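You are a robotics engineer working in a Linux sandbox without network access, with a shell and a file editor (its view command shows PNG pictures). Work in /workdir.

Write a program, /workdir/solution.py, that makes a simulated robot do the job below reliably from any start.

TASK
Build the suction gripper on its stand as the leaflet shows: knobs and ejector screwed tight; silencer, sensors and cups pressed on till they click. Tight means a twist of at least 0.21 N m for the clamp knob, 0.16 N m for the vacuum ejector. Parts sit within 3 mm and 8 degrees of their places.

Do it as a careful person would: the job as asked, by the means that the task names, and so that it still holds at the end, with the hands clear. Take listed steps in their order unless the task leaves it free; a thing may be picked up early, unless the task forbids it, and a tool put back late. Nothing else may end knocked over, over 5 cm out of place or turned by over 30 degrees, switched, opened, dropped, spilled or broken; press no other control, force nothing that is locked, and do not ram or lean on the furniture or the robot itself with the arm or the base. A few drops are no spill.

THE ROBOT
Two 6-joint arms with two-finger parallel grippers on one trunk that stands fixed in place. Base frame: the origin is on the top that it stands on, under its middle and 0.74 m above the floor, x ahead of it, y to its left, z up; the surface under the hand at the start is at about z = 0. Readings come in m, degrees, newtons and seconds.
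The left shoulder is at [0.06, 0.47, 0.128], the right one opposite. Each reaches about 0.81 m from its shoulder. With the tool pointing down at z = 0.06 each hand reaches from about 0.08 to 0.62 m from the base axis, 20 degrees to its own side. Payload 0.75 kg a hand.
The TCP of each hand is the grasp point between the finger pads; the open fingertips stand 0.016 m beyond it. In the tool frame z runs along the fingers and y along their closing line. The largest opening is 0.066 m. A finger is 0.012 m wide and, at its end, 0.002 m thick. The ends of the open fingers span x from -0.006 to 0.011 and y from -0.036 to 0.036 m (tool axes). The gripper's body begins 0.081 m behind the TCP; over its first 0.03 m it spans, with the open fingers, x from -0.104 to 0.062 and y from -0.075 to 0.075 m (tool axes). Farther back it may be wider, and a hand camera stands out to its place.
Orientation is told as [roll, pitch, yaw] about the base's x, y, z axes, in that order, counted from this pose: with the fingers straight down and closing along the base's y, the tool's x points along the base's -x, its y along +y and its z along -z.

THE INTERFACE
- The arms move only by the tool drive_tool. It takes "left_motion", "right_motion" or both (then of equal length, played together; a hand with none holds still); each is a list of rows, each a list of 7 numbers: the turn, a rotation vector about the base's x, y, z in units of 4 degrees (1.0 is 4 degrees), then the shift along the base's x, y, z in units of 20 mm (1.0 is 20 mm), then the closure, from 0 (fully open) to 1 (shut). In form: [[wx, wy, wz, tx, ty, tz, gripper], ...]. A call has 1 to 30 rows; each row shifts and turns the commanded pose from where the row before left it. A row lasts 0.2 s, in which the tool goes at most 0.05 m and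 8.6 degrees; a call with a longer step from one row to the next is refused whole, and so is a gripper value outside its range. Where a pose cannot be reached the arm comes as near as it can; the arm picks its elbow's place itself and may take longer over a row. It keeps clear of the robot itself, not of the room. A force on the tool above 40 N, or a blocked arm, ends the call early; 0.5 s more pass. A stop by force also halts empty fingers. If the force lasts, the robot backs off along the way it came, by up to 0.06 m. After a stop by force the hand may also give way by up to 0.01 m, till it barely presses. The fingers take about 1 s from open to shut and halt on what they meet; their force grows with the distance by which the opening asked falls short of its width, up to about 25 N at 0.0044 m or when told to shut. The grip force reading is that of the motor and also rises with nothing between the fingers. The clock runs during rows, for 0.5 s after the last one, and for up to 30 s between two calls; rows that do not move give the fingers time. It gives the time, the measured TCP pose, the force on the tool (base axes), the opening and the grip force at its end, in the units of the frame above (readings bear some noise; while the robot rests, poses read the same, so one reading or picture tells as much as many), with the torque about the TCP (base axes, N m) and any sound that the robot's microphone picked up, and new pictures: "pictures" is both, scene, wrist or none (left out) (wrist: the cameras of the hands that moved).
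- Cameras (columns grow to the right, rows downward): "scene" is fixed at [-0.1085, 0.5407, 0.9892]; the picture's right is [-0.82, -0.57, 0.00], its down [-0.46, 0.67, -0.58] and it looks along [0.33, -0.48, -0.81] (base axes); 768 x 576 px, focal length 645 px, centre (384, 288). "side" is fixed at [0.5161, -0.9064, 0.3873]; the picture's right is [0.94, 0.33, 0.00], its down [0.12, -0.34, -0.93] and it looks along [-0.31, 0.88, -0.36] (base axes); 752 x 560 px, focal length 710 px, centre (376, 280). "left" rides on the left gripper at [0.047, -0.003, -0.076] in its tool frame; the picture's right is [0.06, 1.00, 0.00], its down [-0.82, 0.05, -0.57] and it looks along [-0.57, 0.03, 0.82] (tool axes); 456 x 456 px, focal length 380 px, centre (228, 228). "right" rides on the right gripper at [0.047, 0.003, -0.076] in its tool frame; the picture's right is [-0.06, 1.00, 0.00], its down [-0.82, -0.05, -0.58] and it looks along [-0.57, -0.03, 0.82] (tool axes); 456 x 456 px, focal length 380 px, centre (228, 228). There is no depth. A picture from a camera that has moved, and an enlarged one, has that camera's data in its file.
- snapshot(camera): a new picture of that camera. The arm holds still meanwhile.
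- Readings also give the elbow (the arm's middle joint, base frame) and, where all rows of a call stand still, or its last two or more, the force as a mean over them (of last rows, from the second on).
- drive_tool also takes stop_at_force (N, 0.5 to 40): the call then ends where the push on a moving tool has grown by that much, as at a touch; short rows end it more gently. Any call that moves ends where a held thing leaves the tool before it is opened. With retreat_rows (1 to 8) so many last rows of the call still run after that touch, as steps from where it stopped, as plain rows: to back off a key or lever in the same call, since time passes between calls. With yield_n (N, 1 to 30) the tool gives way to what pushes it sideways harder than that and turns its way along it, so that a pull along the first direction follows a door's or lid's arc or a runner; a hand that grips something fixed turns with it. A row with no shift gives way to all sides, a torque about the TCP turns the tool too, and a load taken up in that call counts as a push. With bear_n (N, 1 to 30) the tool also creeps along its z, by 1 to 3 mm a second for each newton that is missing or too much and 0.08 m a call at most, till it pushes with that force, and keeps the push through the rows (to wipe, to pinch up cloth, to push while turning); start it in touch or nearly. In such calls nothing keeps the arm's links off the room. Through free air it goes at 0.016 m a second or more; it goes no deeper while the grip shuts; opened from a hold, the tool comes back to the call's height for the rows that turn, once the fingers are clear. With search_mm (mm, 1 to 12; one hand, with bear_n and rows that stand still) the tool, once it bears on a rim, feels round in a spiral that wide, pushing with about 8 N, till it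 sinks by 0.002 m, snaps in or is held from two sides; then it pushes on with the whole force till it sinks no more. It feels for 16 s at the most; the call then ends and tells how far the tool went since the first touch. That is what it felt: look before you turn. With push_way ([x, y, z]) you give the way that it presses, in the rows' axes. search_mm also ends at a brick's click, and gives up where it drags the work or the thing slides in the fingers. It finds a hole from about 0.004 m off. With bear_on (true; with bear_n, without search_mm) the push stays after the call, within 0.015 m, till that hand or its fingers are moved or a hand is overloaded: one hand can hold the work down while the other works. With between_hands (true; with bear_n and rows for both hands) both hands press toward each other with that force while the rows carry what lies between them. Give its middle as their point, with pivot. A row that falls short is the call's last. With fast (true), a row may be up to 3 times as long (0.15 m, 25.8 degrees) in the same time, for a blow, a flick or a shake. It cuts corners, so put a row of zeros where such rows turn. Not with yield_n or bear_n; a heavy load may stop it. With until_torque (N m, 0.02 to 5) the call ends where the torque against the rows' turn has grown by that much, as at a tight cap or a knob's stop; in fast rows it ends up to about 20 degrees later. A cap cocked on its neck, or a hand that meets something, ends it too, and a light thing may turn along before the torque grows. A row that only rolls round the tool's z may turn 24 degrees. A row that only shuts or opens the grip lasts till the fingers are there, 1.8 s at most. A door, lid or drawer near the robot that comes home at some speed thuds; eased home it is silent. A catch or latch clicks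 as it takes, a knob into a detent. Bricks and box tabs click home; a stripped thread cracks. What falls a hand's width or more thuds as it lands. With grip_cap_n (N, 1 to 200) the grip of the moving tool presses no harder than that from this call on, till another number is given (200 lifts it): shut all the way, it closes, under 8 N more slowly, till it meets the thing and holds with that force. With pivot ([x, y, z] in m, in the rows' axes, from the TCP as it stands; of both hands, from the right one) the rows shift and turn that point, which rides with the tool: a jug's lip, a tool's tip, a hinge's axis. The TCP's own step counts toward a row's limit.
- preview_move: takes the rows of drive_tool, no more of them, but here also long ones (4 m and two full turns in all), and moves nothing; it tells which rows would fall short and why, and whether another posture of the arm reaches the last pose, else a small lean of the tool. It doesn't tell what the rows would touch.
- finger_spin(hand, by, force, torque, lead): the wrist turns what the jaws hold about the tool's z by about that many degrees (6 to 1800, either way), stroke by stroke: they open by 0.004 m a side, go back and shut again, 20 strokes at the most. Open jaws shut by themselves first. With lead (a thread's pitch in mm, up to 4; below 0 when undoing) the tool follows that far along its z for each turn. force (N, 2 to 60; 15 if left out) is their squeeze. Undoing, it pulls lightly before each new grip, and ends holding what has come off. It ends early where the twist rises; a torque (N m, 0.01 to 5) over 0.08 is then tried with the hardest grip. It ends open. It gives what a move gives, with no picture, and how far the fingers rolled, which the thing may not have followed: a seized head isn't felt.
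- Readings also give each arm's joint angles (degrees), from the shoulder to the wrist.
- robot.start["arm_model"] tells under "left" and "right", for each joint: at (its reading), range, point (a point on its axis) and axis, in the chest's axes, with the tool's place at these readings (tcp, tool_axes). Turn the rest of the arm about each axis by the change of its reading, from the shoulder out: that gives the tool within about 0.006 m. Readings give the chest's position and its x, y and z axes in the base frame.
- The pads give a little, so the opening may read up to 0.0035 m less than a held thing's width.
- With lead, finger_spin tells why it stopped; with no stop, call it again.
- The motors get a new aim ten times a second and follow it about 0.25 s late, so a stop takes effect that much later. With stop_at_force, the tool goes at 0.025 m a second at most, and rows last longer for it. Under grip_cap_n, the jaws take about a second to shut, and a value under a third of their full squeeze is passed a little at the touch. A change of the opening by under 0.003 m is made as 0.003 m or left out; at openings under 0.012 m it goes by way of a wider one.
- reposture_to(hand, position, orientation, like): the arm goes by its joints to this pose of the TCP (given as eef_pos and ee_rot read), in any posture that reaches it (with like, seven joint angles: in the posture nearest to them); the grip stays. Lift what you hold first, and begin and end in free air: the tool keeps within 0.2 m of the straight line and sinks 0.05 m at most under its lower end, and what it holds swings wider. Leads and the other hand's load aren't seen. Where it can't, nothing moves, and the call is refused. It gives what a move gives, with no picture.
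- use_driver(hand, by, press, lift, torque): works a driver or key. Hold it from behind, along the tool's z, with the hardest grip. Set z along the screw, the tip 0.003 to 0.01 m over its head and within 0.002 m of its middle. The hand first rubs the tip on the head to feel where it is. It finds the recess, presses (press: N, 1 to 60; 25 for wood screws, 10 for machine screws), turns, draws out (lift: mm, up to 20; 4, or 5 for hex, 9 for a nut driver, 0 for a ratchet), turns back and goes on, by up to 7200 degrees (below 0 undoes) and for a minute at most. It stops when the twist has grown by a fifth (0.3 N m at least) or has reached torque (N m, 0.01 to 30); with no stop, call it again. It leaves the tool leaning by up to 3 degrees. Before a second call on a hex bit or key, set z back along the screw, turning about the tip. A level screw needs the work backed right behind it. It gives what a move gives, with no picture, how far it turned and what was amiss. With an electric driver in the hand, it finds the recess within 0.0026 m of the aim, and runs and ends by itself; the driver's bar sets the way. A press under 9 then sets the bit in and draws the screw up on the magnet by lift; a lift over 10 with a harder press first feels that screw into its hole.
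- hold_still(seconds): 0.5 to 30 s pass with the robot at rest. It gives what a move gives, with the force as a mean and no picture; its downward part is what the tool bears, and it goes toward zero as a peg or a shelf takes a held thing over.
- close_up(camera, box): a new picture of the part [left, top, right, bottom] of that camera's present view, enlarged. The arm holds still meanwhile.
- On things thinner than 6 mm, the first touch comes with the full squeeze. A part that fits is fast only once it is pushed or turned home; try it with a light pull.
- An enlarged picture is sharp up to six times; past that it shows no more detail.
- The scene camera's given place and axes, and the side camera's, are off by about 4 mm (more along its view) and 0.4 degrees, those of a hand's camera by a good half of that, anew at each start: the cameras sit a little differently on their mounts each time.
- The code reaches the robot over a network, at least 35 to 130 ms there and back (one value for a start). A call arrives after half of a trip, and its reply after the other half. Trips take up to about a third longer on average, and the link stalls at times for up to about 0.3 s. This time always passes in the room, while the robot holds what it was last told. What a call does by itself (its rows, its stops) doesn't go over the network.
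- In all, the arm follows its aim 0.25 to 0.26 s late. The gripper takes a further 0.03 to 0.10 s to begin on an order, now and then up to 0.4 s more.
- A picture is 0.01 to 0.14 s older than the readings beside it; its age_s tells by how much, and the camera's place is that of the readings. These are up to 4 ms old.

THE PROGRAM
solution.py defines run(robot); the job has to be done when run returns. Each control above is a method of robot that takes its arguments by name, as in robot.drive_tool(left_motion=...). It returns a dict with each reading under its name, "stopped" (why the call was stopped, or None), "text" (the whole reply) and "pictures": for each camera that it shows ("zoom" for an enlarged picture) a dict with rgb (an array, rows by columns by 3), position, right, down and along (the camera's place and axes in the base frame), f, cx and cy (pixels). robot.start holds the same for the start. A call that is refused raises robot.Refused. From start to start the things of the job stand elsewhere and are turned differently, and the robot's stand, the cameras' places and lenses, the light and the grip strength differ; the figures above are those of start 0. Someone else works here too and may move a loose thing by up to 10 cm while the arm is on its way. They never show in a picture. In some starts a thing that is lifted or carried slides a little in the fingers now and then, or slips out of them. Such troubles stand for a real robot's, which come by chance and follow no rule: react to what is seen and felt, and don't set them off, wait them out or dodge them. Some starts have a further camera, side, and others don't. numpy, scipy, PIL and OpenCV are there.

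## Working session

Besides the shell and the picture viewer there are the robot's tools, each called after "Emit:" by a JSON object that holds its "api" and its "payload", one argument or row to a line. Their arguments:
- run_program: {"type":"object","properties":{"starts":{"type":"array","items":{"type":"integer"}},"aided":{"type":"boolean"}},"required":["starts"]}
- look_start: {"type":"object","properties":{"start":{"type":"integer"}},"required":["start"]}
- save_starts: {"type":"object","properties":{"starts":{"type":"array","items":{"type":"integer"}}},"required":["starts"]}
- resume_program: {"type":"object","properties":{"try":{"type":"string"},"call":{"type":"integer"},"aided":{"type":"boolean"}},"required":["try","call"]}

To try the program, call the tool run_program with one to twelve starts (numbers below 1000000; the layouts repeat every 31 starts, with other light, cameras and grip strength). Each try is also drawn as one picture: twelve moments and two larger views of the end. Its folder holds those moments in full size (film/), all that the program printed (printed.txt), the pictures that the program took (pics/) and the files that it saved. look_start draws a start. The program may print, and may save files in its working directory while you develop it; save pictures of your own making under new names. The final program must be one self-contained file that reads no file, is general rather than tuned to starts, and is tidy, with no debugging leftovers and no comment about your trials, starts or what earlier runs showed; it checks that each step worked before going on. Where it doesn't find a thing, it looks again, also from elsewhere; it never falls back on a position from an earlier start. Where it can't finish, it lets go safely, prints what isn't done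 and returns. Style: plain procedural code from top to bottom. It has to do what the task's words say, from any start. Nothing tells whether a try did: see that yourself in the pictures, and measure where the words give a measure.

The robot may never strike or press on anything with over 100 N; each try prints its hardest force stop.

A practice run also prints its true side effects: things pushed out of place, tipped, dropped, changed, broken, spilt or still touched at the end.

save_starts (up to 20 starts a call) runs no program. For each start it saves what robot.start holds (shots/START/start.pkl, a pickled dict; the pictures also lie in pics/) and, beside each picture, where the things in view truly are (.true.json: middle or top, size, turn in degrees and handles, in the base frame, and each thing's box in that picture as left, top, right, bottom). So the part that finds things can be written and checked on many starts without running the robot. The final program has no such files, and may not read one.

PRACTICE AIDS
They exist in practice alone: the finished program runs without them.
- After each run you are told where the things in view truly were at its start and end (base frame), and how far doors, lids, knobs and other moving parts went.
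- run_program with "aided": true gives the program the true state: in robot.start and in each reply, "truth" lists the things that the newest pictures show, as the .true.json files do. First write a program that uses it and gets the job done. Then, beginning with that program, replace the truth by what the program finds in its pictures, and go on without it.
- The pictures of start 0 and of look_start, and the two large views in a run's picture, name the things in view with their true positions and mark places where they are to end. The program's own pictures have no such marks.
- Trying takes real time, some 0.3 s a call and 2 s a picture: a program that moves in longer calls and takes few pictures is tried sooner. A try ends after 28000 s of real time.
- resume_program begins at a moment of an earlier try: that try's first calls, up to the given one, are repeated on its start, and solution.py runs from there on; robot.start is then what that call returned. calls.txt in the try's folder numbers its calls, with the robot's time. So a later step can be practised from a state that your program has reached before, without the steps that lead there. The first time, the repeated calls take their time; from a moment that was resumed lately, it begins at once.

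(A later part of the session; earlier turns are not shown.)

Emit:
{"api": "run_program", "payload": {
  "starts": [1,2,3,4,5,6]
}}

```text
start 1: the program ran to its end; ended at 75 s after 86 calls; force stops 0; side effects: none; picture: runs/004_start1/film.png
truly, at the start (base frame, m): tool spine middle [0.089, 0.173, 0.023], turned -112.0 degrees; cross arm middle [0.395, 0.141, 0.025], turned 56.0 degrees; stem spring middle [0.267, -0.187, 0.013], turned -131.0 degrees; stem spring middle [0.377, -0.208, 0.013], turned -179.0 degrees; cross arm middle [0.232, 0.324, 0.025], turned -2.0 degrees; stem spring middle [0.316, -0.309, 0.027], turned 126.0 degrees; stem spring middle [0.319, -0.489, 0.013], turned 55.0 degrees; clamp knob middle [0.25, 0.128, 0.01], turned -150.0 degrees; pan sensor middle [0.312, -0.203, 0.008], turned -22.0 degrees; suction cup middle [0.27, -0.082, 0.024], turned -98.0 degrees; suction cup middle [0.36, -0.08, 0.024], turned -27.0 degrees; clamp knob middle [0.296, 0.254, 0.01], turned 83.0 degrees; pan sensor middle [0.535, -0.447, 0.008], turned -26.0 degrees; suction cup middle [0.446, -0.395, 0.012], turned -2.0 degrees; suction cup middle [0.509, -0.31, 0.012], turned 165.0 degrees; vacuum ejector middle [0.178, -0.32, 0.014], turned -137.0 degrees
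truly, at the end (base frame, m): tool spine middle [0.089, 0.173, 0.023], turned -112.0 degrees; cross arm middle [0.395, 0.141, 0.025], turned 56.0 degrees; stem spring middle [0.267, -0.187, 0.013], turned -131.0 degrees; stem spring middle [0.377, -0.208, 0.013], turned -179.0 degrees; cross arm middle [0.232, 0.324, 0.025], turned -2.0 degrees; stem spring middle [0.316, -0.309, 0.027], turned 126.0 degrees; stem spring middle [0.319, -0.489, 0.013], turned 55.0 degrees; clamp knob middle [0.25, 0.128, 0.01], turned -150.0 degrees; pan sensor middle [0.312, -0.203, 0.008], turned -22.0 degrees; suction cup middle [0.27, -0.082, 0.024], turned -98.0 degrees; suction cup middle [0.36, -0.08, 0.024], turned -27.0 degrees; clamp knob middle [0.296, 0.254, 0.01], turned 83.0 degrees; pan sensor middle [0.535, -0.447, 0.008], turned -26.0 degrees; suction cup middle [0.446, -0.395, 0.012], turned -2.0 degrees; suction cup middle [0.509, -0.31, 0.012], turned 165.0 degrees; vacuum ejector middle [0.178, -0.32, 0.014], turned -137.0 degrees
3, 0.5, 0.0] [-0.3, 0.5, 0.2] 0.0659 0.1 [35.6, -30.4, 0.0, 125.5, 0.1, 85.5, 35.6] None 101.84
clock: 63.7
left_eef_pos: [0.3962, 0.4693, 0.2643]
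left_ee_rot: [0.2, 0.9, 0.0]
left_force: [0.1, -0.3, -0.5]
left_mean force: [0.07, -0.2, 0.15]
left_wrist_torque: [-0.01, -0.04, -0.01]
left_grip_width: 0.0659
left_grasp_force: 0.1
left_joint angles: [0.3, -3.5, 0.0, 87.2, -0.2, 97.3, 0.2]
left_elbow: [0.101, 0.4699, 0.4309]
right_eef_pos: [0.2194, -0.3556, 0.1905]
right_ee_rot: [-0.3, 0.5, 0.0]
right_force: [-0.3, 0.5, 0.2]
right_mean force: [-0.07, -0.04, -0.43]
right_wrist_torque: [0.06, -0.12, -0.01]
right_grip_width: 0.0659
right_grasp_force: 0.1
right_joint angles: [35.6, -30.4, 0.0, 125.5, 0.1, 85.5, 35.6]
right_elbow: [-0.0218, -0.5279, 0.417]
right joints allow a turn about the tool's z of: [140.0, -210.0]
chest position: [0.0002, -0.0001, 0.1281]
chest axes: [[1.0, 0.0, 0.0], [0.0, 1.0, 0.0], [0.0, 0.0, 1.0]]
taken 103.63478636741638
2.28 times; it has an f, cx and cy of its own (456, 456, 3) 104.81925392150879
1.00 times; it has an f, cx and cy of its own (456, 456, 3) 105.8803129196167
2.88 times; it has an f, cx and cy of its own (576, 768, 3) 107.93185377120972
{'stopped': None, 'text': 'right hand would fall short: row 2 (row 2: the arm is stretched; short by 0.029 m and 0.0 degrees; no clear posture reaches the last pose from here; it does with the tool turned by [21.0, -21.0, 0.0] degrees about the base axes)', 'right hand would fall short': 'row 2 (row 2: the arm is stretched; short by 0.029 m and 0.0 degrees; no clear posture reaches the last pose from here; it does with the tool turned by [21.0, -21.0, 0.0] degrees about the base axes)', 'pictures': {}}
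clock: 74.5
left_eef_pos: [0.3962, 0.4693, 0.2642]
left_ee_rot: [0.2, 0.9, 0.0]
left_force: [0.2, -0.1, -0.3]
left_mean force: [-0.07, 0.05, -0.04]
left_wrist_torque: [-0.01, 0.0, 0.0]
left_grip_width: 0.0659
left_grasp_force: 0.1
left_joint angles: [0.3, -3.5, 0.0, 87.2, -0.2, 97.3, 0.2]
left_elbow: [0.101, 0.4699, 0.4309]
right_eef_pos: [0.2192, -0.3556, 0.1905]
right_ee_rot: [-0.3, 0.6, 0.0]
right_force: [0.2, -0.1, -1.0]
right_mean force: [0.14, 0.18, -0.28]
right_wrist_torque: [0.0, -0.03, 0.03]
right_grip_width: 0.0659
right_grasp_force: 0.1
right_joint angles: [35.6, -30.4, 0.0, 125.5, 0.1, 85.6, 35.6]
right_elbow: [-0.0218, -0.5279, 0.417]
chest position: [0.0002, -0.0001, 0.1281]
chest axes: [[1.0, 0.0, 0.0], [0.0, 1.0, 0.0], [0.0, 0.0, 1.0]] 121.87383341789246
t1 1798146482.7601297

start 2: the program ran to its end; ended at 76 s after 86 calls; force stops 0; side effects: none; picture: runs/004_start2/film.png
truly, at the start (base frame, m): tool spine middle [0.403, 0.414, 0.023], turned -171.0 degrees; cross arm middle [0.068, 0.257, 0.025], turned -167.0 degrees; stem spring middle [0.389, -0.282, 0.013], turned -76.0 degrees; stem spring middle [0.191, -0.465, 0.013], turned -31.0 degrees; cross arm middle [0.234, 0.198, 0.025], turned -97.0 degrees; stem spring middle [0.295, -0.143, 0.008], turned -166.0 degrees; stem spring middle [0.175, -0.129, 0.013], turned -71.0 degrees; clamp knob middle [0.359, 0.174, 0.01], turned -146.0 degrees; pan sensor middle [0.353, -0.123, 0.008], turned -59.0 degrees; suction cup middle [0.257, 0.059, 0.024], turned 114.0 degrees; suction cup middle [0.457, -0.316, 0.012], turned -25.0 degrees; clamp knob middle [0.332, 0.318, 0.01], turned -168.0 degrees; pan sensor middle [0.382, -0.04, 0.008], turned 33.0 degrees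; suction cup middle [0.301, -0.464, 0.012], turned -28.0 degrees; suction cup middle [0.296, -0.235, 0.026], turned -6.0 degrees; vacuum ejector middle [0.148, -0.008, 0.014], turned 160.0 degrees
truly, at the end (base frame, m): tool spine middle [0.403, 0.414, 0.023], turned -171.0 degrees; cross arm middle [0.068, 0.257, 0.025], turned -167.0 degrees; stem spring middle [0.389, -0.282, 0.013], turned -76.0 degrees; stem spring middle [0.191, -0.465, 0.013], turned -31.0 degrees; cross arm middle [0.234, 0.198, 0.025], turned -97.0 degrees; stem spring middle [0.295, -0.143, 0.008], turned -166.0 degrees; stem spring middle [0.175, -0.129, 0.013], turned -71.0 degrees; clamp knob middle [0.359, 0.174, 0.01], turned -146.0 degrees; pan sensor middle [0.353, -0.123, 0.008], turned -59.0 degrees; suction cup middle [0.257, 0.059, 0.024], turned 114.0 degrees; suction cup middle [0.457, -0.316, 0.012], turned -25.0 degrees; clamp knob middle [0.332, 0.318, 0.01], turned -168.0 degrees; pan sensor middle [0.382, -0.04, 0.008], turned 33.0 degrees; suction cup middle [0.301, -0.464, 0.012], turned -28.0 degrees; suction cup middle [0.296, -0.235, 0.026], turned -6.0 degrees; vacuum ejector middle [0.148, -0.008, 0.014], turned 160.0 degrees
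 (0, 0, 0)) 63.5 [0.2714, -0.1462, 0.1836] [-0.8, 0.7, 0.3] [1.6, 2.2, 0.5] 0.0 23.3 [56.7, 6.4, 0.0, 90.5, 0.2, 84.1, 56.4] None 103.30
((0, 0, 0), (0, 0, 0)) 65.1 [0.2716, -0.1462, 0.1836] [-0.8, 0.7, 0.3] [1.4, 0.9, 0.3] 0.066 0.1 [56.7, 6.4, 0.0, 90.5, 0.2, 84.1, 56.4] None 105.50
clock: 65.1
left_eef_pos: [0.3387, 0.0977, 0.2313]
left_ee_rot: [0.8, 0.7, -0.3]
left_force: [0.1, 0.3, 0.4]
left_mean force: [0.19, 0.4, -0.2]
left_wrist_torque: [0.01, 0.02, -0.01]
left_grip_width: 0.066
left_grasp_force: 0.1
left_joint angles: [53.1, 23.3, 0.0, 57.0, 0.1, 100.9, 52.8]
left_elbow: [0.1638, 0.3312, 0.38]
right_eef_pos: [0.2716, -0.1462, 0.1836]
right_ee_rot: [-0.8, 0.7, 0.3]
right_force: [1.4, 0.9, 0.3]
right_mean force: [1.27, 1.85, 0.1]
right_wrist_torque: [-0.04, 0.08, 0.04]
right_grip_width: 0.066
right_grasp_force: 0.1
right_joint angles: [56.7, 6.4, 0.0, 90.5, 0.2, 84.1, 56.4]
right_elbow: [0.111, -0.392, 0.4189]
right joints allow a turn about the tool's z of: [110.0, -230.0]
chest position: [-0.0, 0.0001, 0.1281]
chest axes: [[1.0, 0.0, 0.0], [0.0, 1.0, 0.0], [0.0, 0.0, 1.0]]
taken 106.52185416221619
2.28 times; it has an f, cx and cy of its own (456, 456, 3) 107.29266834259033
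1.00 times; it has an f, cx and cy of its own (456, 456, 3) 107.89807653427124
2.88 times; it has an f, cx and cy of its own (576, 768, 3) 109.09610176086426
{'stopped': None, 'text': 'right hand would fall short: row 2 (row 2: the arm is stretched; short by 0.17 m and 0.0 degrees; no clear posture reaches the last pose from here)', 'right hand would fall short': 'row 2 (row 2: the arm is stretched; short by 0.17 m and 0.0 degrees; no clear posture reaches the last pose from here)', 'pictures': {}}
clock: 75.9
left_eef_pos: [0.3387, 0.0978, 0.2313]
left_ee_rot: [0.8, 0.7, -0.3]
left_force: [0.3, 0.3, -0.5]
left_mean force: [-0.08, 0.12, -0.03]
left_wrist_torque: [-0.06, 0.0, -0.02]
left_grip_width: 0.066
left_grasp_force: 0.2
left_joint angles: [53.1, 23.3, 0.0, 57.0, 0.1, 100.9, 52.8]
left_elbow: [0.1638, 0.3312, 0.38]
right_eef_pos: [0.2711, -0.1459, 0.1841]
right_ee_rot: [-0.7, 0.7, 0.3]
right_force: [1.5, 0.6, -0.1]
right_mean force: [1.11, 1.43, 0.11]
right_wrist_torque: [-0.03, -0.01, 0.0]
right_grip_width: 0.066
right_grasp_force: 0.2
right_joint angles: [56.8, 6.3, 0.0, 90.6, 0.2, 84.1, 56.4]
right_elbow: [0.11, -0.3929, 0.42]
chest position: [-0.0, 0.0001, 0.1281]
chest axes: [[1.0, 0.0, 0.0], [0.0, 1.0, 0.0], [0.0, 0.0, 1.0]] 122.42140293121338
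t1 1798146475.0879884

start 3: the program ran to its end; ended at 81 s after 86 calls; force stops 0; side effects: none; picture: runs/004_start3/film.png
truly, at the start (base frame, m): tool spine middle [0.099, 0.212, 0.023], turned -16.0 degrees; cross arm middle [0.179, 0.358, 0.025], turned 166.0 degrees; stem spring middle [0.346, 0.098, 0.025], turned -11.0 degrees; stem spring middle [0.317, -0.006, 0.025], turned 144.0 degrees; cross arm middle [0.371, 0.289, 0.025], turned -176.0 degrees; stem spring middle [0.433, -0.366, 0.013], turned -85.0 degrees; stem spring middle [0.216, -0.168, 0.013], turned 66.0 degrees; clamp knob middle [0.457, 0.169, 0.01], turned 64.0 degrees; pan sensor middle [0.159, -0.029, 0.008], turned -56.0 degrees; suction cup middle [0.192, -0.238, 0.012], turned 46.0 degrees; suction cup middle [0.382, -0.426, 0.012], turned 62.0 degrees; clamp knob middle [0.484, 0.258, 0.01], turned 6.0 degrees; pan sensor middle [0.439, -0.219, 0.008], turned -119.0 degrees; suction cup middle [0.162, -0.165, 0.012], turned -154.0 degrees; suction cup middle [0.224, -0.355, 0.012], turned 175.0 degrees; vacuum ejector middle [0.472, 0.108, 0.014], turned -37.0 degrees
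truly, at the end (base frame, m): tool spine middle [0.099, 0.212, 0.023], turned -16.0 degrees; cross arm middle [0.179, 0.358, 0.025], turned 166.0 degrees; stem spring middle [0.346, 0.098, 0.025], turned -11.0 degrees; stem spring middle [0.317, -0.006, 0.025], turned 144.0 degrees; cross arm middle [0.371, 0.289, 0.025], turned -176.0 degrees; stem spring middle [0.433, -0.366, 0.013], turned -85.0 degrees; stem spring middle [0.216, -0.168, 0.013], turned 66.0 degrees; clamp knob middle [0.457, 0.169, 0.01], turned 64.0 degrees; pan sensor middle [0.159, -0.029, 0.008], turned -56.0 degrees; suction cup middle [0.192, -0.238, 0.012], turned 46.0 degrees; suction cup middle [0.382, -0.426, 0.012], turned 62.0 degrees; clamp knob middle [0.484, 0.258, 0.01], turned 6.0 degrees; pan sensor middle [0.439, -0.219, 0.008], turned -119.0 degrees; suction cup middle [0.162, -0.165, 0.012], turned -154.0 degrees; suction cup middle [0.224, -0.355, 0.012], turned 175.0 degrees; vacuum ejector middle [0.472, 0.108, 0.014], turned -37.0 degrees
2329, 0.1519] [-0.7, 0.7, 0.5] [1.2, 2.4, 0.6] 0.0 17.9 [45.1, -2.1, 0.0, 107.2, 0.1, 75.9, 44.6] None 102.49
((0, 0, 0), (0, 0, 0)) 69.3 [0.2961, -0.2332, 0.1519] [-0.8, 0.7, 0.5] [2.6, 1.6, -0.2] 0.0659 0.1 [45.1, -2.1, 0.0, 107.2, -0.1, 76.0, 44.6] None 106.02
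clock: 69.3
left_eef_pos: [0.3404, 0.0909, 0.2311]
left_ee_rot: [0.8, 0.6, -0.3]
left_force: [0.0, 0.3, -0.8]
left_mean force: [0.04, 0.0, -0.03]
left_wrist_torque: [-0.01, 0.0, 0.03]
left_grip_width: 0.066
left_grasp_force: 0.0
left_joint angles: [53.5, 25.0, 0.0, 54.3, 0.1, 101.8, 53.2]
left_elbow: [0.1669, 0.325, 0.3751]
right_eef_pos: [0.2961, -0.2332, 0.1519]
right_ee_rot: [-0.8, 0.7, 0.5]
right_force: [2.6, 1.6, -0.2]
right_mean force: [1.69, 1.04, -0.13]
right_wrist_torque: [-0.06, 0.15, -0.04]
right_grip_width: 0.0659
right_grasp_force: 0.1
right_joint angles: [45.1, -2.1, 0.0, 107.2, -0.1, 76.0, 44.6]
right_elbow: [0.0941, -0.4362, 0.4298]
right joints allow a turn about the tool's z of: [130.0, -220.0]
chest position: [-0.0, 0.0001, 0.1281]
chest axes: [[1.0, 0.0, 0.0], [0.0, 1.0, 0.0], [0.0, 0.0, 1.0]]
taken 107.98831629753113
2.28 times; it has an f, cx and cy of its own (456, 456, 3) 109.25114226341248
1.00 times; it has an f, cx and cy of its own (456, 456, 3) 110.48842215538025
2.88 times; it has an f, cx and cy of its own (576, 768, 3) 112.72416162490845
{'stopped': None, 'text': 'right hand would fall short: row 2 (row 2: the arm is stretched; short by 0.128 m and 0.0 degrees; no clear posture reaches the last pose from here)', 'right hand would fall short': 'row 2 (row 2: the arm is stretched; short by 0.128 m and 0.0 degrees; no clear posture reaches the last pose from here)', 'pictures': {}}
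clock: 80.5
left_eef_pos: [0.3404, 0.0909, 0.2311]
left_ee_rot: [0.8, 0.7, -0.3]
left_force: [0.3, -1.1, 0.6]
left_mean force: [-0.01, 0.06, 0.09]
left_wrist_torque: [-0.03, -0.01, -0.02]
left_grip_width: 0.066
left_grasp_force: 0.0
left_joint angles: [53.5, 25.0, 0.0, 54.3, 0.1, 101.8, 53.2]
left_elbow: [0.1669, 0.325, 0.3751]
right_eef_pos: [0.296, -0.2332, 0.1523]
right_ee_rot: [-0.7, 0.6, 0.5]
right_force: [1.5, 0.9, -0.2]
right_mean force: [1.65, 1.46, 0.14]
right_wrist_torque: [-0.02, 0.08, 0.0]
right_grip_width: 0.0659
right_grasp_force: 0.1
right_joint angles: [45.2, -2.2, 0.0, 107.3, -0.1, 75.9, 44.6]
right_elbow: [0.0941, -0.4362, 0.4298]
chest position: [-0.0, 0.0001, 0.1281]
chest axes: [[1.0, 0.0, 0.0], [0.0, 1.0, 0.0], [0.0, 0.0, 1.0]] 126.66044497489929
t1 1798146488.4850366

start 4: the program ran to its end; ended at 80 s after 86 calls; force stops 0; side effects: none; picture: runs/004_start4/film.png
truly, at the start (base frame, m): tool spine middle [0.141, 0.166, 0.023], turned -96.0 degrees; cross arm middle [0.356, 0.445, 0.025], turned 104.0 degrees; stem spring middle [0.43, -0.295, 0.013], turned -7.0 degrees; stem spring middle [0.45, -0.22, 0.013], turned 83.0 degrees; cross arm middle [0.306, 0.289, 0.025], turned 95.0 degrees; stem spring middle [0.393, 0.08, 0.013], turned 17.0 degrees; stem spring middle [0.39, -0.233, 0.013], turned 142.0 degrees; clamp knob middle [0.459, 0.287, 0.01], turned 54.0 degrees; pan sensor middle [0.391, -0.052, 0.008], turned 60.0 degrees; suction cup middle [0.287, -0.232, 0.026], turned -82.0 degrees; suction cup middle [0.157, -0.342, 0.012], turned -71.0 degrees; clamp knob middle [0.344, 0.53, 0.01], turned 110.0 degrees; pan sensor middle [0.454, -0.107, 0.008], turned -113.0 degrees; suction cup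 middle [0.26, 0.064, 0.024], turned 88.0 degrees; suction cup middle [0.251, -0.008, 0.024], turned -154.0 degrees; vacuum ejector middle [0.432, 0.164, 0.014], turned -83.0 degrees
truly, at the end (base frame, m): tool spine middle [0.141, 0.166, 0.023], turned -96.0 degrees; cross arm middle [0.356, 0.445, 0.025], turned 104.0 degrees; stem spring middle [0.43, -0.295, 0.013], turned -7.0 degrees; stem spring middle [0.45, -0.22, 0.013], turned 83.0 degrees; cross arm middle [0.306, 0.289, 0.025], turned 95.0 degrees; stem spring middle [0.393, 0.08, 0.013], turned 17.0 degrees; stem spring middle [0.39, -0.233, 0.013], turned 142.0 degrees; clamp knob middle [0.459, 0.287, 0.01], turned 54.0 degrees; pan sensor middle [0.391, -0.052, 0.008], turned 60.0 degrees; suction cup middle [0.287, -0.232, 0.026], turned -82.0 degrees; suction cup middle [0.157, -0.342, 0.012], turned -71.0 degrees; clamp knob middle [0.344, 0.53, 0.01], turned 110.0 degrees; pan sensor middle [0.454, -0.107, 0.008], turned -113.0 degrees; suction cup middle [0.26, 0.064, 0.024], turned 88.0 degrees; suction cup middle [0.251, -0.008, 0.024], turned -154.0 degrees; vacuum ejector middle [0.432, 0.164, 0.014], turned -83.0 degrees
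-0.179, 0.1777] [-0.8, 0.3, 0.5] [0.4, 1.8, 0.3] 0.0 25.1 [56.4, -0.5, 0.0, 100.3, -0.2, 81.0, 55.9] None 99.55
((0, 0, 0), (0, 0, 0)) 68.5 [0.2542, -0.179, 0.1776] [-0.7, 0.3, 0.5] [1.0, 1.1, 1.1] 0.066 0.1 [56.4, -0.5, 0.0, 100.3, -0.2, 81.0, 55.9] None 103.08
clock: 68.5
left_eef_pos: [0.2776, 0.0752, 0.2714]
left_ee_rot: [1.0, 0.5, -0.2]
left_force: [-0.6, 0.1, -0.1]
left_mean force: [-0.18, 0.21, -0.05]
left_wrist_torque: [-0.03, 0.0, -0.01]
left_grip_width: 0.066
left_grasp_force: 0.0
left_joint angles: [61.1, 22.0, 0.0, 51.1, 0.0, 108.0, 60.8]
left_elbow: [0.141, 0.3231, 0.3842]
right_eef_pos: [0.2542, -0.179, 0.1776]
right_ee_rot: [-0.7, 0.3, 0.5]
right_force: [1.0, 1.1, 1.1]
right_mean force: [0.72, 1.18, 0.36]
right_wrist_torque: [-0.05, 0.0, -0.06]
right_grip_width: 0.066
right_grasp_force: 0.1
right_joint angles: [56.4, -0.5, 0.0, 100.3, -0.2, 81.0, 55.9]
right_elbow: [0.0909, -0.4231, 0.4291]
right joints allow a turn about the tool's z of: [110.0, -230.0]
chest position: [-0.0001, 0.0001, 0.1279]
chest axes: [[1.0, 0.0, 0.0], [0.0, 1.0, 0.0], [0.0, 0.0, 1.0]]
taken 104.32450246810913
2.28 times; it has an f, cx and cy of its own (456, 456, 3) 105.48675751686096
1.00 times; it has an f, cx and cy of its own (456, 456, 3) 106.44596314430237
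2.88 times; it has an f, cx and cy of its own (576, 768, 3) 108.32510566711426
{'stopped': None, 'text': 'right hand would fall short: row 2 (row 2: the arm is stretched; short by 0.126 m and 0.0 degrees; no clear posture reaches the last pose from here)', 'right hand would fall short': 'row 2 (row 2: the arm is stretched; short by 0.126 m and 0.0 degrees; no clear posture reaches the last pose from here)', 'pictures': {}}
clock: 79.5
left_eef_pos: [0.2776, 0.0752, 0.2714]
left_ee_rot: [1.0, 0.5, -0.2]
left_force: [0.5, 0.5, 0.0]
left_mean force: [-0.15, 0.02, 0.03]
left_wrist_torque: [-0.02, 0.0, 0.0]
left_grip_width: 0.066
left_grasp_force: 0.1
left_joint angles: [61.1, 22.0, 0.0, 51.1, 0.0, 108.0, 60.8]
left_elbow: [0.141, 0.3231, 0.3842]
right_eef_pos: [0.2539, -0.1792, 0.1777]
right_ee_rot: [-0.7, 0.3, 0.5]
right_force: [0.6, -0.1, 0.4]
right_mean force: [0.59, 0.86, 0.18]
right_wrist_torque: [-0.02, 0.01, -0.01]
right_grip_width: 0.066
right_grasp_force: 0.1
right_joint angles: [56.4, -0.6, 0.0, 100.4, -0.1, 80.9, 55.9]
right_elbow: [0.0909, -0.4231, 0.4291]
chest position: [-0.0001, 0.0001, 0.1279]
chest axes: [[1.0, 0.0, 0.0], [0.0, 1.0, 0.0], [0.0, 0.0, 1.0]] 119.98731923103333
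t1 1798146522.528145

start 5: the program ran to its end; ended at 78 s after 86 calls; force stops 0; side effects: none; picture: runs/004_start5/film.png
truly, at the start (base frame, m): tool spine middle [0.369, 0.338, 0.023], turned -157.0 degrees; cross arm middle [0.345, 0.189, 0.025], turned -29.0 degrees; stem spring middle [0.418, -0.204, 0.013], turned 108.0 degrees; stem spring middle [0.383, -0.211, 0.013], turned 11.0 degrees; cross arm middle [0.145, -0.04, 0.025], turned 164.0 degrees; stem spring middle [0.462, -0.369, 0.013], turned 25.0 degrees; stem spring middle [0.178, -0.185, 0.013], turned -66.0 degrees; clamp knob middle [0.181, 0.313, 0.01], turned -52.0 degrees; pan sensor middle [0.219, -0.241, 0.008], turned 59.0 degrees; suction cup middle [0.18, -0.3, 0.012], turned -95.0 degrees; suction cup middle [0.349, -0.33, 0.026], turned -164.0 degrees; clamp knob middle [0.483, -0.07, 0.01], turned 92.0 degrees; pan sensor middle [0.443, -0.257, 0.008], turned -20.0 degrees; suction cup middle [0.186, -0.437, 0.012], turned -57.0 degrees; suction cup middle [0.376, -0.508, 0.012], turned 115.0 degrees; vacuum ejector middle [0.222, -0.119, 0.014], turned -82.0 degrees
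truly, at the end (base frame, m): tool spine middle [0.369, 0.338, 0.023], turned -157.0 degrees; cross arm middle [0.345, 0.189, 0.025], turned -29.0 degrees; stem spring middle [0.418, -0.204, 0.013], turned 108.0 degrees; stem spring middle [0.383, -0.211, 0.013], turned 11.0 degrees; cross arm middle [0.145, -0.04, 0.025], turned 164.0 degrees; stem spring middle [0.462, -0.369, 0.013], turned 25.0 degrees; stem spring middle [0.178, -0.185, 0.013], turned -66.0 degrees; clamp knob middle [0.181, 0.313, 0.01], turned -52.0 degrees; pan sensor middle [0.219, -0.241, 0.008], turned 59.0 degrees; suction cup middle [0.18, -0.3, 0.012], turned -95.0 degrees; suction cup middle [0.349, -0.33, 0.026], turned -164.0 degrees; clamp knob middle [0.483, -0.07, 0.01], turned 92.0 degrees; pan sensor middle [0.443, -0.257, 0.008], turned -20.0 degrees; suction cup middle [0.186, -0.437, 0.012], turned -57.0 degrees; suction cup middle [0.376, -0.508, 0.012], turned 115.0 degrees; vacuum ejector middle [0.222, -0.119, 0.014], turned -82.0 degrees
.1824] [-0.6, 0.8, 0.1] [1.2, 0.0, 1.3] 0.0 26.1 [43.7, -12.1, 0.0, 112.0, 0.1, 81.1, 43.6] None 99.16
((0, 0, 0), (0, 0, 0)) 66.9 [0.2675, -0.2711, 0.1825] [-0.6, 0.8, 0.1] [1.0, 0.8, -1.0] 0.0661 0.2 [43.7, -12.1, 0.0, 112.0, 0.1, 81.1, 43.6] None 101.37
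clock: 66.9
left_eef_pos: [0.3501, 0.047, 0.2307]
left_ee_rot: [0.8, 0.2, -0.2]
left_force: [0.0, -0.1, 0.1]
left_mean force: [0.41, -0.48, -0.06]
left_wrist_torque: [0.0, 0.04, -0.01]
left_grip_width: 0.0661
left_grasp_force: 0.1
left_joint angles: [55.7, 39.3, 0.0, 29.7, -0.3, 111.9, 55.4]
left_elbow: [0.1928, 0.2751, 0.3231]
right_eef_pos: [0.2675, -0.2711, 0.1825]
right_ee_rot: [-0.6, 0.8, 0.1]
right_force: [1.0, 0.8, -1.0]
right_mean force: [0.72, 0.65, -0.67]
right_wrist_torque: [0.12, -0.08, 0.01]
right_grip_width: 0.0661
right_grasp_force: 0.2
right_joint angles: [43.7, -12.1, 0.0, 112.0, 0.1, 81.1, 43.6]
right_elbow: [0.0568, -0.4729, 0.4338]
right joints allow a turn about the tool's z of: [130.0, -210.0]
chest position: [-0.0001, -0.0001, 0.1278]
chest axes: [[1.0, 0.0, 0.0], [0.0, 1.0, 0.0], [0.0, 0.0, 1.0]]
taken 102.59016466140747
2.28 times; it has an f, cx and cy of its own (456, 456, 3) 103.89274334907532
1.00 times; it has an f, cx and cy of its own (456, 456, 3) 105.10022902488708
2.88 times; it has an f, cx and cy of its own (576, 768, 3) 107.1422963142395
{'stopped': None, 'text': 'right hand would fall short: row 2 (row 2: the arm is stretched; short by 0.096 m and 0.0 degrees; no clear posture reaches the last pose from here)', 'right hand would fall short': 'row 2 (row 2: the arm is stretched; short by 0.096 m and 0.0 degrees; no clear posture reaches the last pose from here)', 'pictures': {}}
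clock: 78.0
left_eef_pos: [0.3501, 0.047, 0.2308]
left_ee_rot: [0.8, 0.2, -0.2]
left_force: [0.3, -1.1, 0.2]
left_mean force: [0.0, -0.16, 0.05]
left_wrist_torque: [0.04, -0.03, 0.01]
left_grip_width: 0.0661
left_grasp_force: 0.0
left_joint angles: [55.7, 39.3, 0.0, 29.7, -0.3, 111.9, 55.4]
left_elbow: [0.1928, 0.2751, 0.3231]
right_eef_pos: [0.267, -0.2709, 0.1829]
right_ee_rot: [-0.6, 0.7, 0.1]
right_force: [1.1, 0.2, -1.2]
right_mean force: [0.67, 0.53, -0.73]
right_wrist_torque: [0.06, -0.04, 0.02]
right_grip_width: 0.0661
right_grasp_force: 0.1
right_joint angles: [43.8, -12.2, 0.0, 112.0, 0.1, 81.2, 43.6]
right_elbow: [0.056, -0.473, 0.4343]
chest position: [-0.0001, -0.0001, 0.1278]
chest axes: [[1.0, 0.0, 0.0], [0.0, 1.0, 0.0], [0.0, 0.0, 1.0]] 120.96801042556763
t1 1798146481.17697

start 6: the program ran to its end; ended at 75 s after 86 calls; force stops 0; side effects: none; picture: runs/004_start6/film.png
truly, at the start (base frame, m): tool spine middle [0.07, 0.211, 0.023], turned -49.0 degrees; cross arm middle [0.233, 0.307, 0.025], turned -128.0 degrees; stem spring middle [0.397, -0.18, 0.013], turned 111.0 degrees; stem spring middle [0.308, -0.256, 0.027], turned 54.0 degrees; cross arm middle [0.377, 0.326, 0.025], turned 16.0 degrees; stem spring middle [0.299, -0.477, 0.013], turned -34.0 degrees; stem spring middle [0.409, -0.357, 0.013], turned 81.0 degrees; clamp knob middle [0.489, 0.417, 0.01], turned 114.0 degrees; pan sensor middle [0.463, -0.129, 0.008], turned 77.0 degrees; suction cup middle [0.261, 0.059, 0.024], turned 118.0 degrees; suction cup middle [0.11, -0.236, 0.012], turned -96.0 degrees; clamp knob middle [0.517, 0.329, 0.01], turned -154.0 degrees; pan sensor middle [0.363, -0.06, 0.008], turned -105.0 degrees; suction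 cup middle [0.431, -0.307, 0.012], turned 78.0 degrees; suction cup middle [0.369, -0.106, 0.012], turned 165.0 degrees; vacuum ejector middle [0.242, -0.031, 0.026], turned -104.0 degrees
truly, at the end (base frame, m): tool spine middle [0.07, 0.211, 0.023], turned -49.0 degrees; cross arm middle [0.233, 0.307, 0.025], turned -128.0 degrees; stem spring middle [0.397, -0.18, 0.013], turned 111.0 degrees; stem spring middle [0.308, -0.256, 0.027], turned 54.0 degrees; cross arm middle [0.377, 0.326, 0.025], turned 16.0 degrees; stem spring middle [0.299, -0.477, 0.013], turned -34.0 degrees; stem spring middle [0.409, -0.357, 0.013], turned 81.0 degrees; clamp knob middle [0.489, 0.417, 0.01], turned 114.0 degrees; pan sensor middle [0.463, -0.129, 0.008], turned 77.0 degrees; suction cup middle [0.261, 0.059, 0.024], turned 118.0 degrees; suction cup middle [0.11, -0.236, 0.012], turned -96.0 degrees; clamp knob middle [0.517, 0.329, 0.01], turned -154.0 degrees; pan sensor middle [0.363, -0.06, 0.008], turned -105.0 degrees; suction cup middle [0.431, -0.307, 0.012], turned 78.0 degrees; suction cup middle [0.369, -0.106, 0.012], turned 165.0 degrees; vacuum ejector middle [0.242, -0.031, 0.026], turned -104.0 degrees
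.2202, 0.1529] [-0.6, 0.8, 0.4] [0.1, -0.7, 0.2] 0.0 23.8 [45.7, 0.4, 0.0, 104.0, 0.2, 76.6, 45.2] None 95.54
((0, 0, 0), (0, 0, 0)) 64.3 [0.3037, -0.2204, 0.1529] [-0.7, 0.8, 0.4] [-0.5, -0.2, -0.2] 0.0659 0.0 [45.7, 0.4, 0.0, 104.0, 0.1, 76.6, 45.2] None 98.67
clock: 64.3
left_eef_pos: [0.2863, 0.0249, 0.2309]
left_ee_rot: [1.0, 0.5, -0.4]
left_force: [-0.3, 0.7, -0.2]
left_mean force: [0.03, 0.28, 0.06]
left_wrist_torque: [0.02, -0.01, -0.01]
left_grip_width: 0.0659
left_grasp_force: 0.0
left_joint angles: [63.0, 33.7, 0.0, 39.6, 0.1, 107.8, 62.6]
left_elbow: [0.158, 0.2771, 0.3438]
right_eef_pos: [0.3037, -0.2204, 0.1529]
right_ee_rot: [-0.7, 0.8, 0.4]
right_force: [-0.5, -0.2, -0.2]
right_mean force: [-0.13, -0.01, -0.59]
right_wrist_torque: [0.0, -0.07, 0.02]
right_grip_width: 0.0659
right_grasp_force: 0.0
right_joint angles: [45.7, 0.4, 0.0, 104.0, 0.1, 76.6, 45.2]
right_elbow: [0.1029, -0.4259, 0.428]
right joints allow a turn about the tool's z of: [130.0, -220.0]
chest position: [0.0, -0.0001, 0.1279]
chest axes: [[1.0, 0.0, 0.0], [0.0, 1.0, 0.0], [0.0, 0.0, 1.0]]
taken 100.43752527236938
2.28 times; it has an f, cx and cy of its own (456, 456, 3) 101.44206023216248
1.00 times; it has an f, cx and cy of its own (456, 456, 3) 102.41322064399719
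2.88 times; it has an f, cx and cy of its own (576, 768, 3) 103.9651141166687
{'stopped': None, 'text': 'right hand would fall short: row 2 (row 2: the arm is stretched; short by 0.143 m and 0.0 degrees; no clear posture reaches the last pose from here)', 'right hand would fall short': 'row 2 (row 2: the arm is stretched; short by 0.143 m and 0.0 degrees; no clear posture reaches the last pose from here)', 'pictures': {}}
clock: 75.2
left_eef_pos: [0.2863, 0.0248, 0.2308]
left_ee_rot: [1.0, 0.5, -0.4]
left_force: [1.2, 1.0, -0.4]
left_mean force: [-0.14, 0.1, -0.04]
left_wrist_torque: [0.0, -0.03, -0.01]
left_grip_width: 0.0659
left_grasp_force: 0.0
left_joint angles: [63.0, 33.8, 0.0, 39.6, 0.1, 107.8, 62.6]
left_elbow: [0.158, 0.2771, 0.3438]
right_eef_pos: [0.3037, -0.2203, 0.1532]
right_ee_rot: [-0.7, 0.8, 0.4]
right_force: [-0.1, 0.0, 0.1]
right_mean force: [-0.13, -0.13, -0.37]
right_wrist_torque: [0.0, -0.01, 0.0]
right_grip_width: 0.0659
right_grasp_force: 0.0
right_joint angles: [45.7, 0.4, 0.0, 104.0, 0.1, 76.6, 45.2]
right_elbow: [0.1029, -0.4259, 0.428]
chest position: [0.0, -0.0001, 0.1279]
chest axes: [[1.0, 0.0, 0.0], [0.0, 1.0, 0.0], [0.0, 0.0, 1.0]] 115.60361886024475
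t1 1798146526.8155832
```

```bash
cd /workdir; ls runs; grep -h '^t[01]' runs/*/printed.txt
```

```text
003_start1
004_start1
004_start2
004_start3
004_start4
004_start5
004_start6
t0 1798146360.8861358 /workdir/runs/004_start1 2 3.13.15 (main, Aug  5 2026, 12:25:43) [GCC 15.3.0]
t1 1798146482.7601297
t0 1798146352.6664326 /workdir/runs/004_start2 2 3.13.15 (main, Aug  5 2026, 12:25:43) [GCC 15.3.0]
t1 1798146475.0879884
t0 1798146361.8244538 /workdir/runs/004_start3 2 3.13.15 (main, Aug  5 2026, 12:25:43) [GCC 15.3.0]
t1 1798146488.4850366
t0 1798146402.5406928 /workdir/runs/004_start4 2 3.13.15 (main, Aug  5 2026, 12:25:43) [GCC 15.3.0]
t1 1798146522.528145
t0 1798146360.2088242 /workdir/runs/004_start5 2 3.13.15 (main, Aug  5 2026, 12:25:43) [GCC 15.3.0]
t1 1798146481.17697
t0 1798146411.2118378 /workdir/runs/004_start6 2 3.13.15 (main, Aug  5 2026, 12:25:43) [GCC 15.3.0]
t1 1798146526.8155832
```

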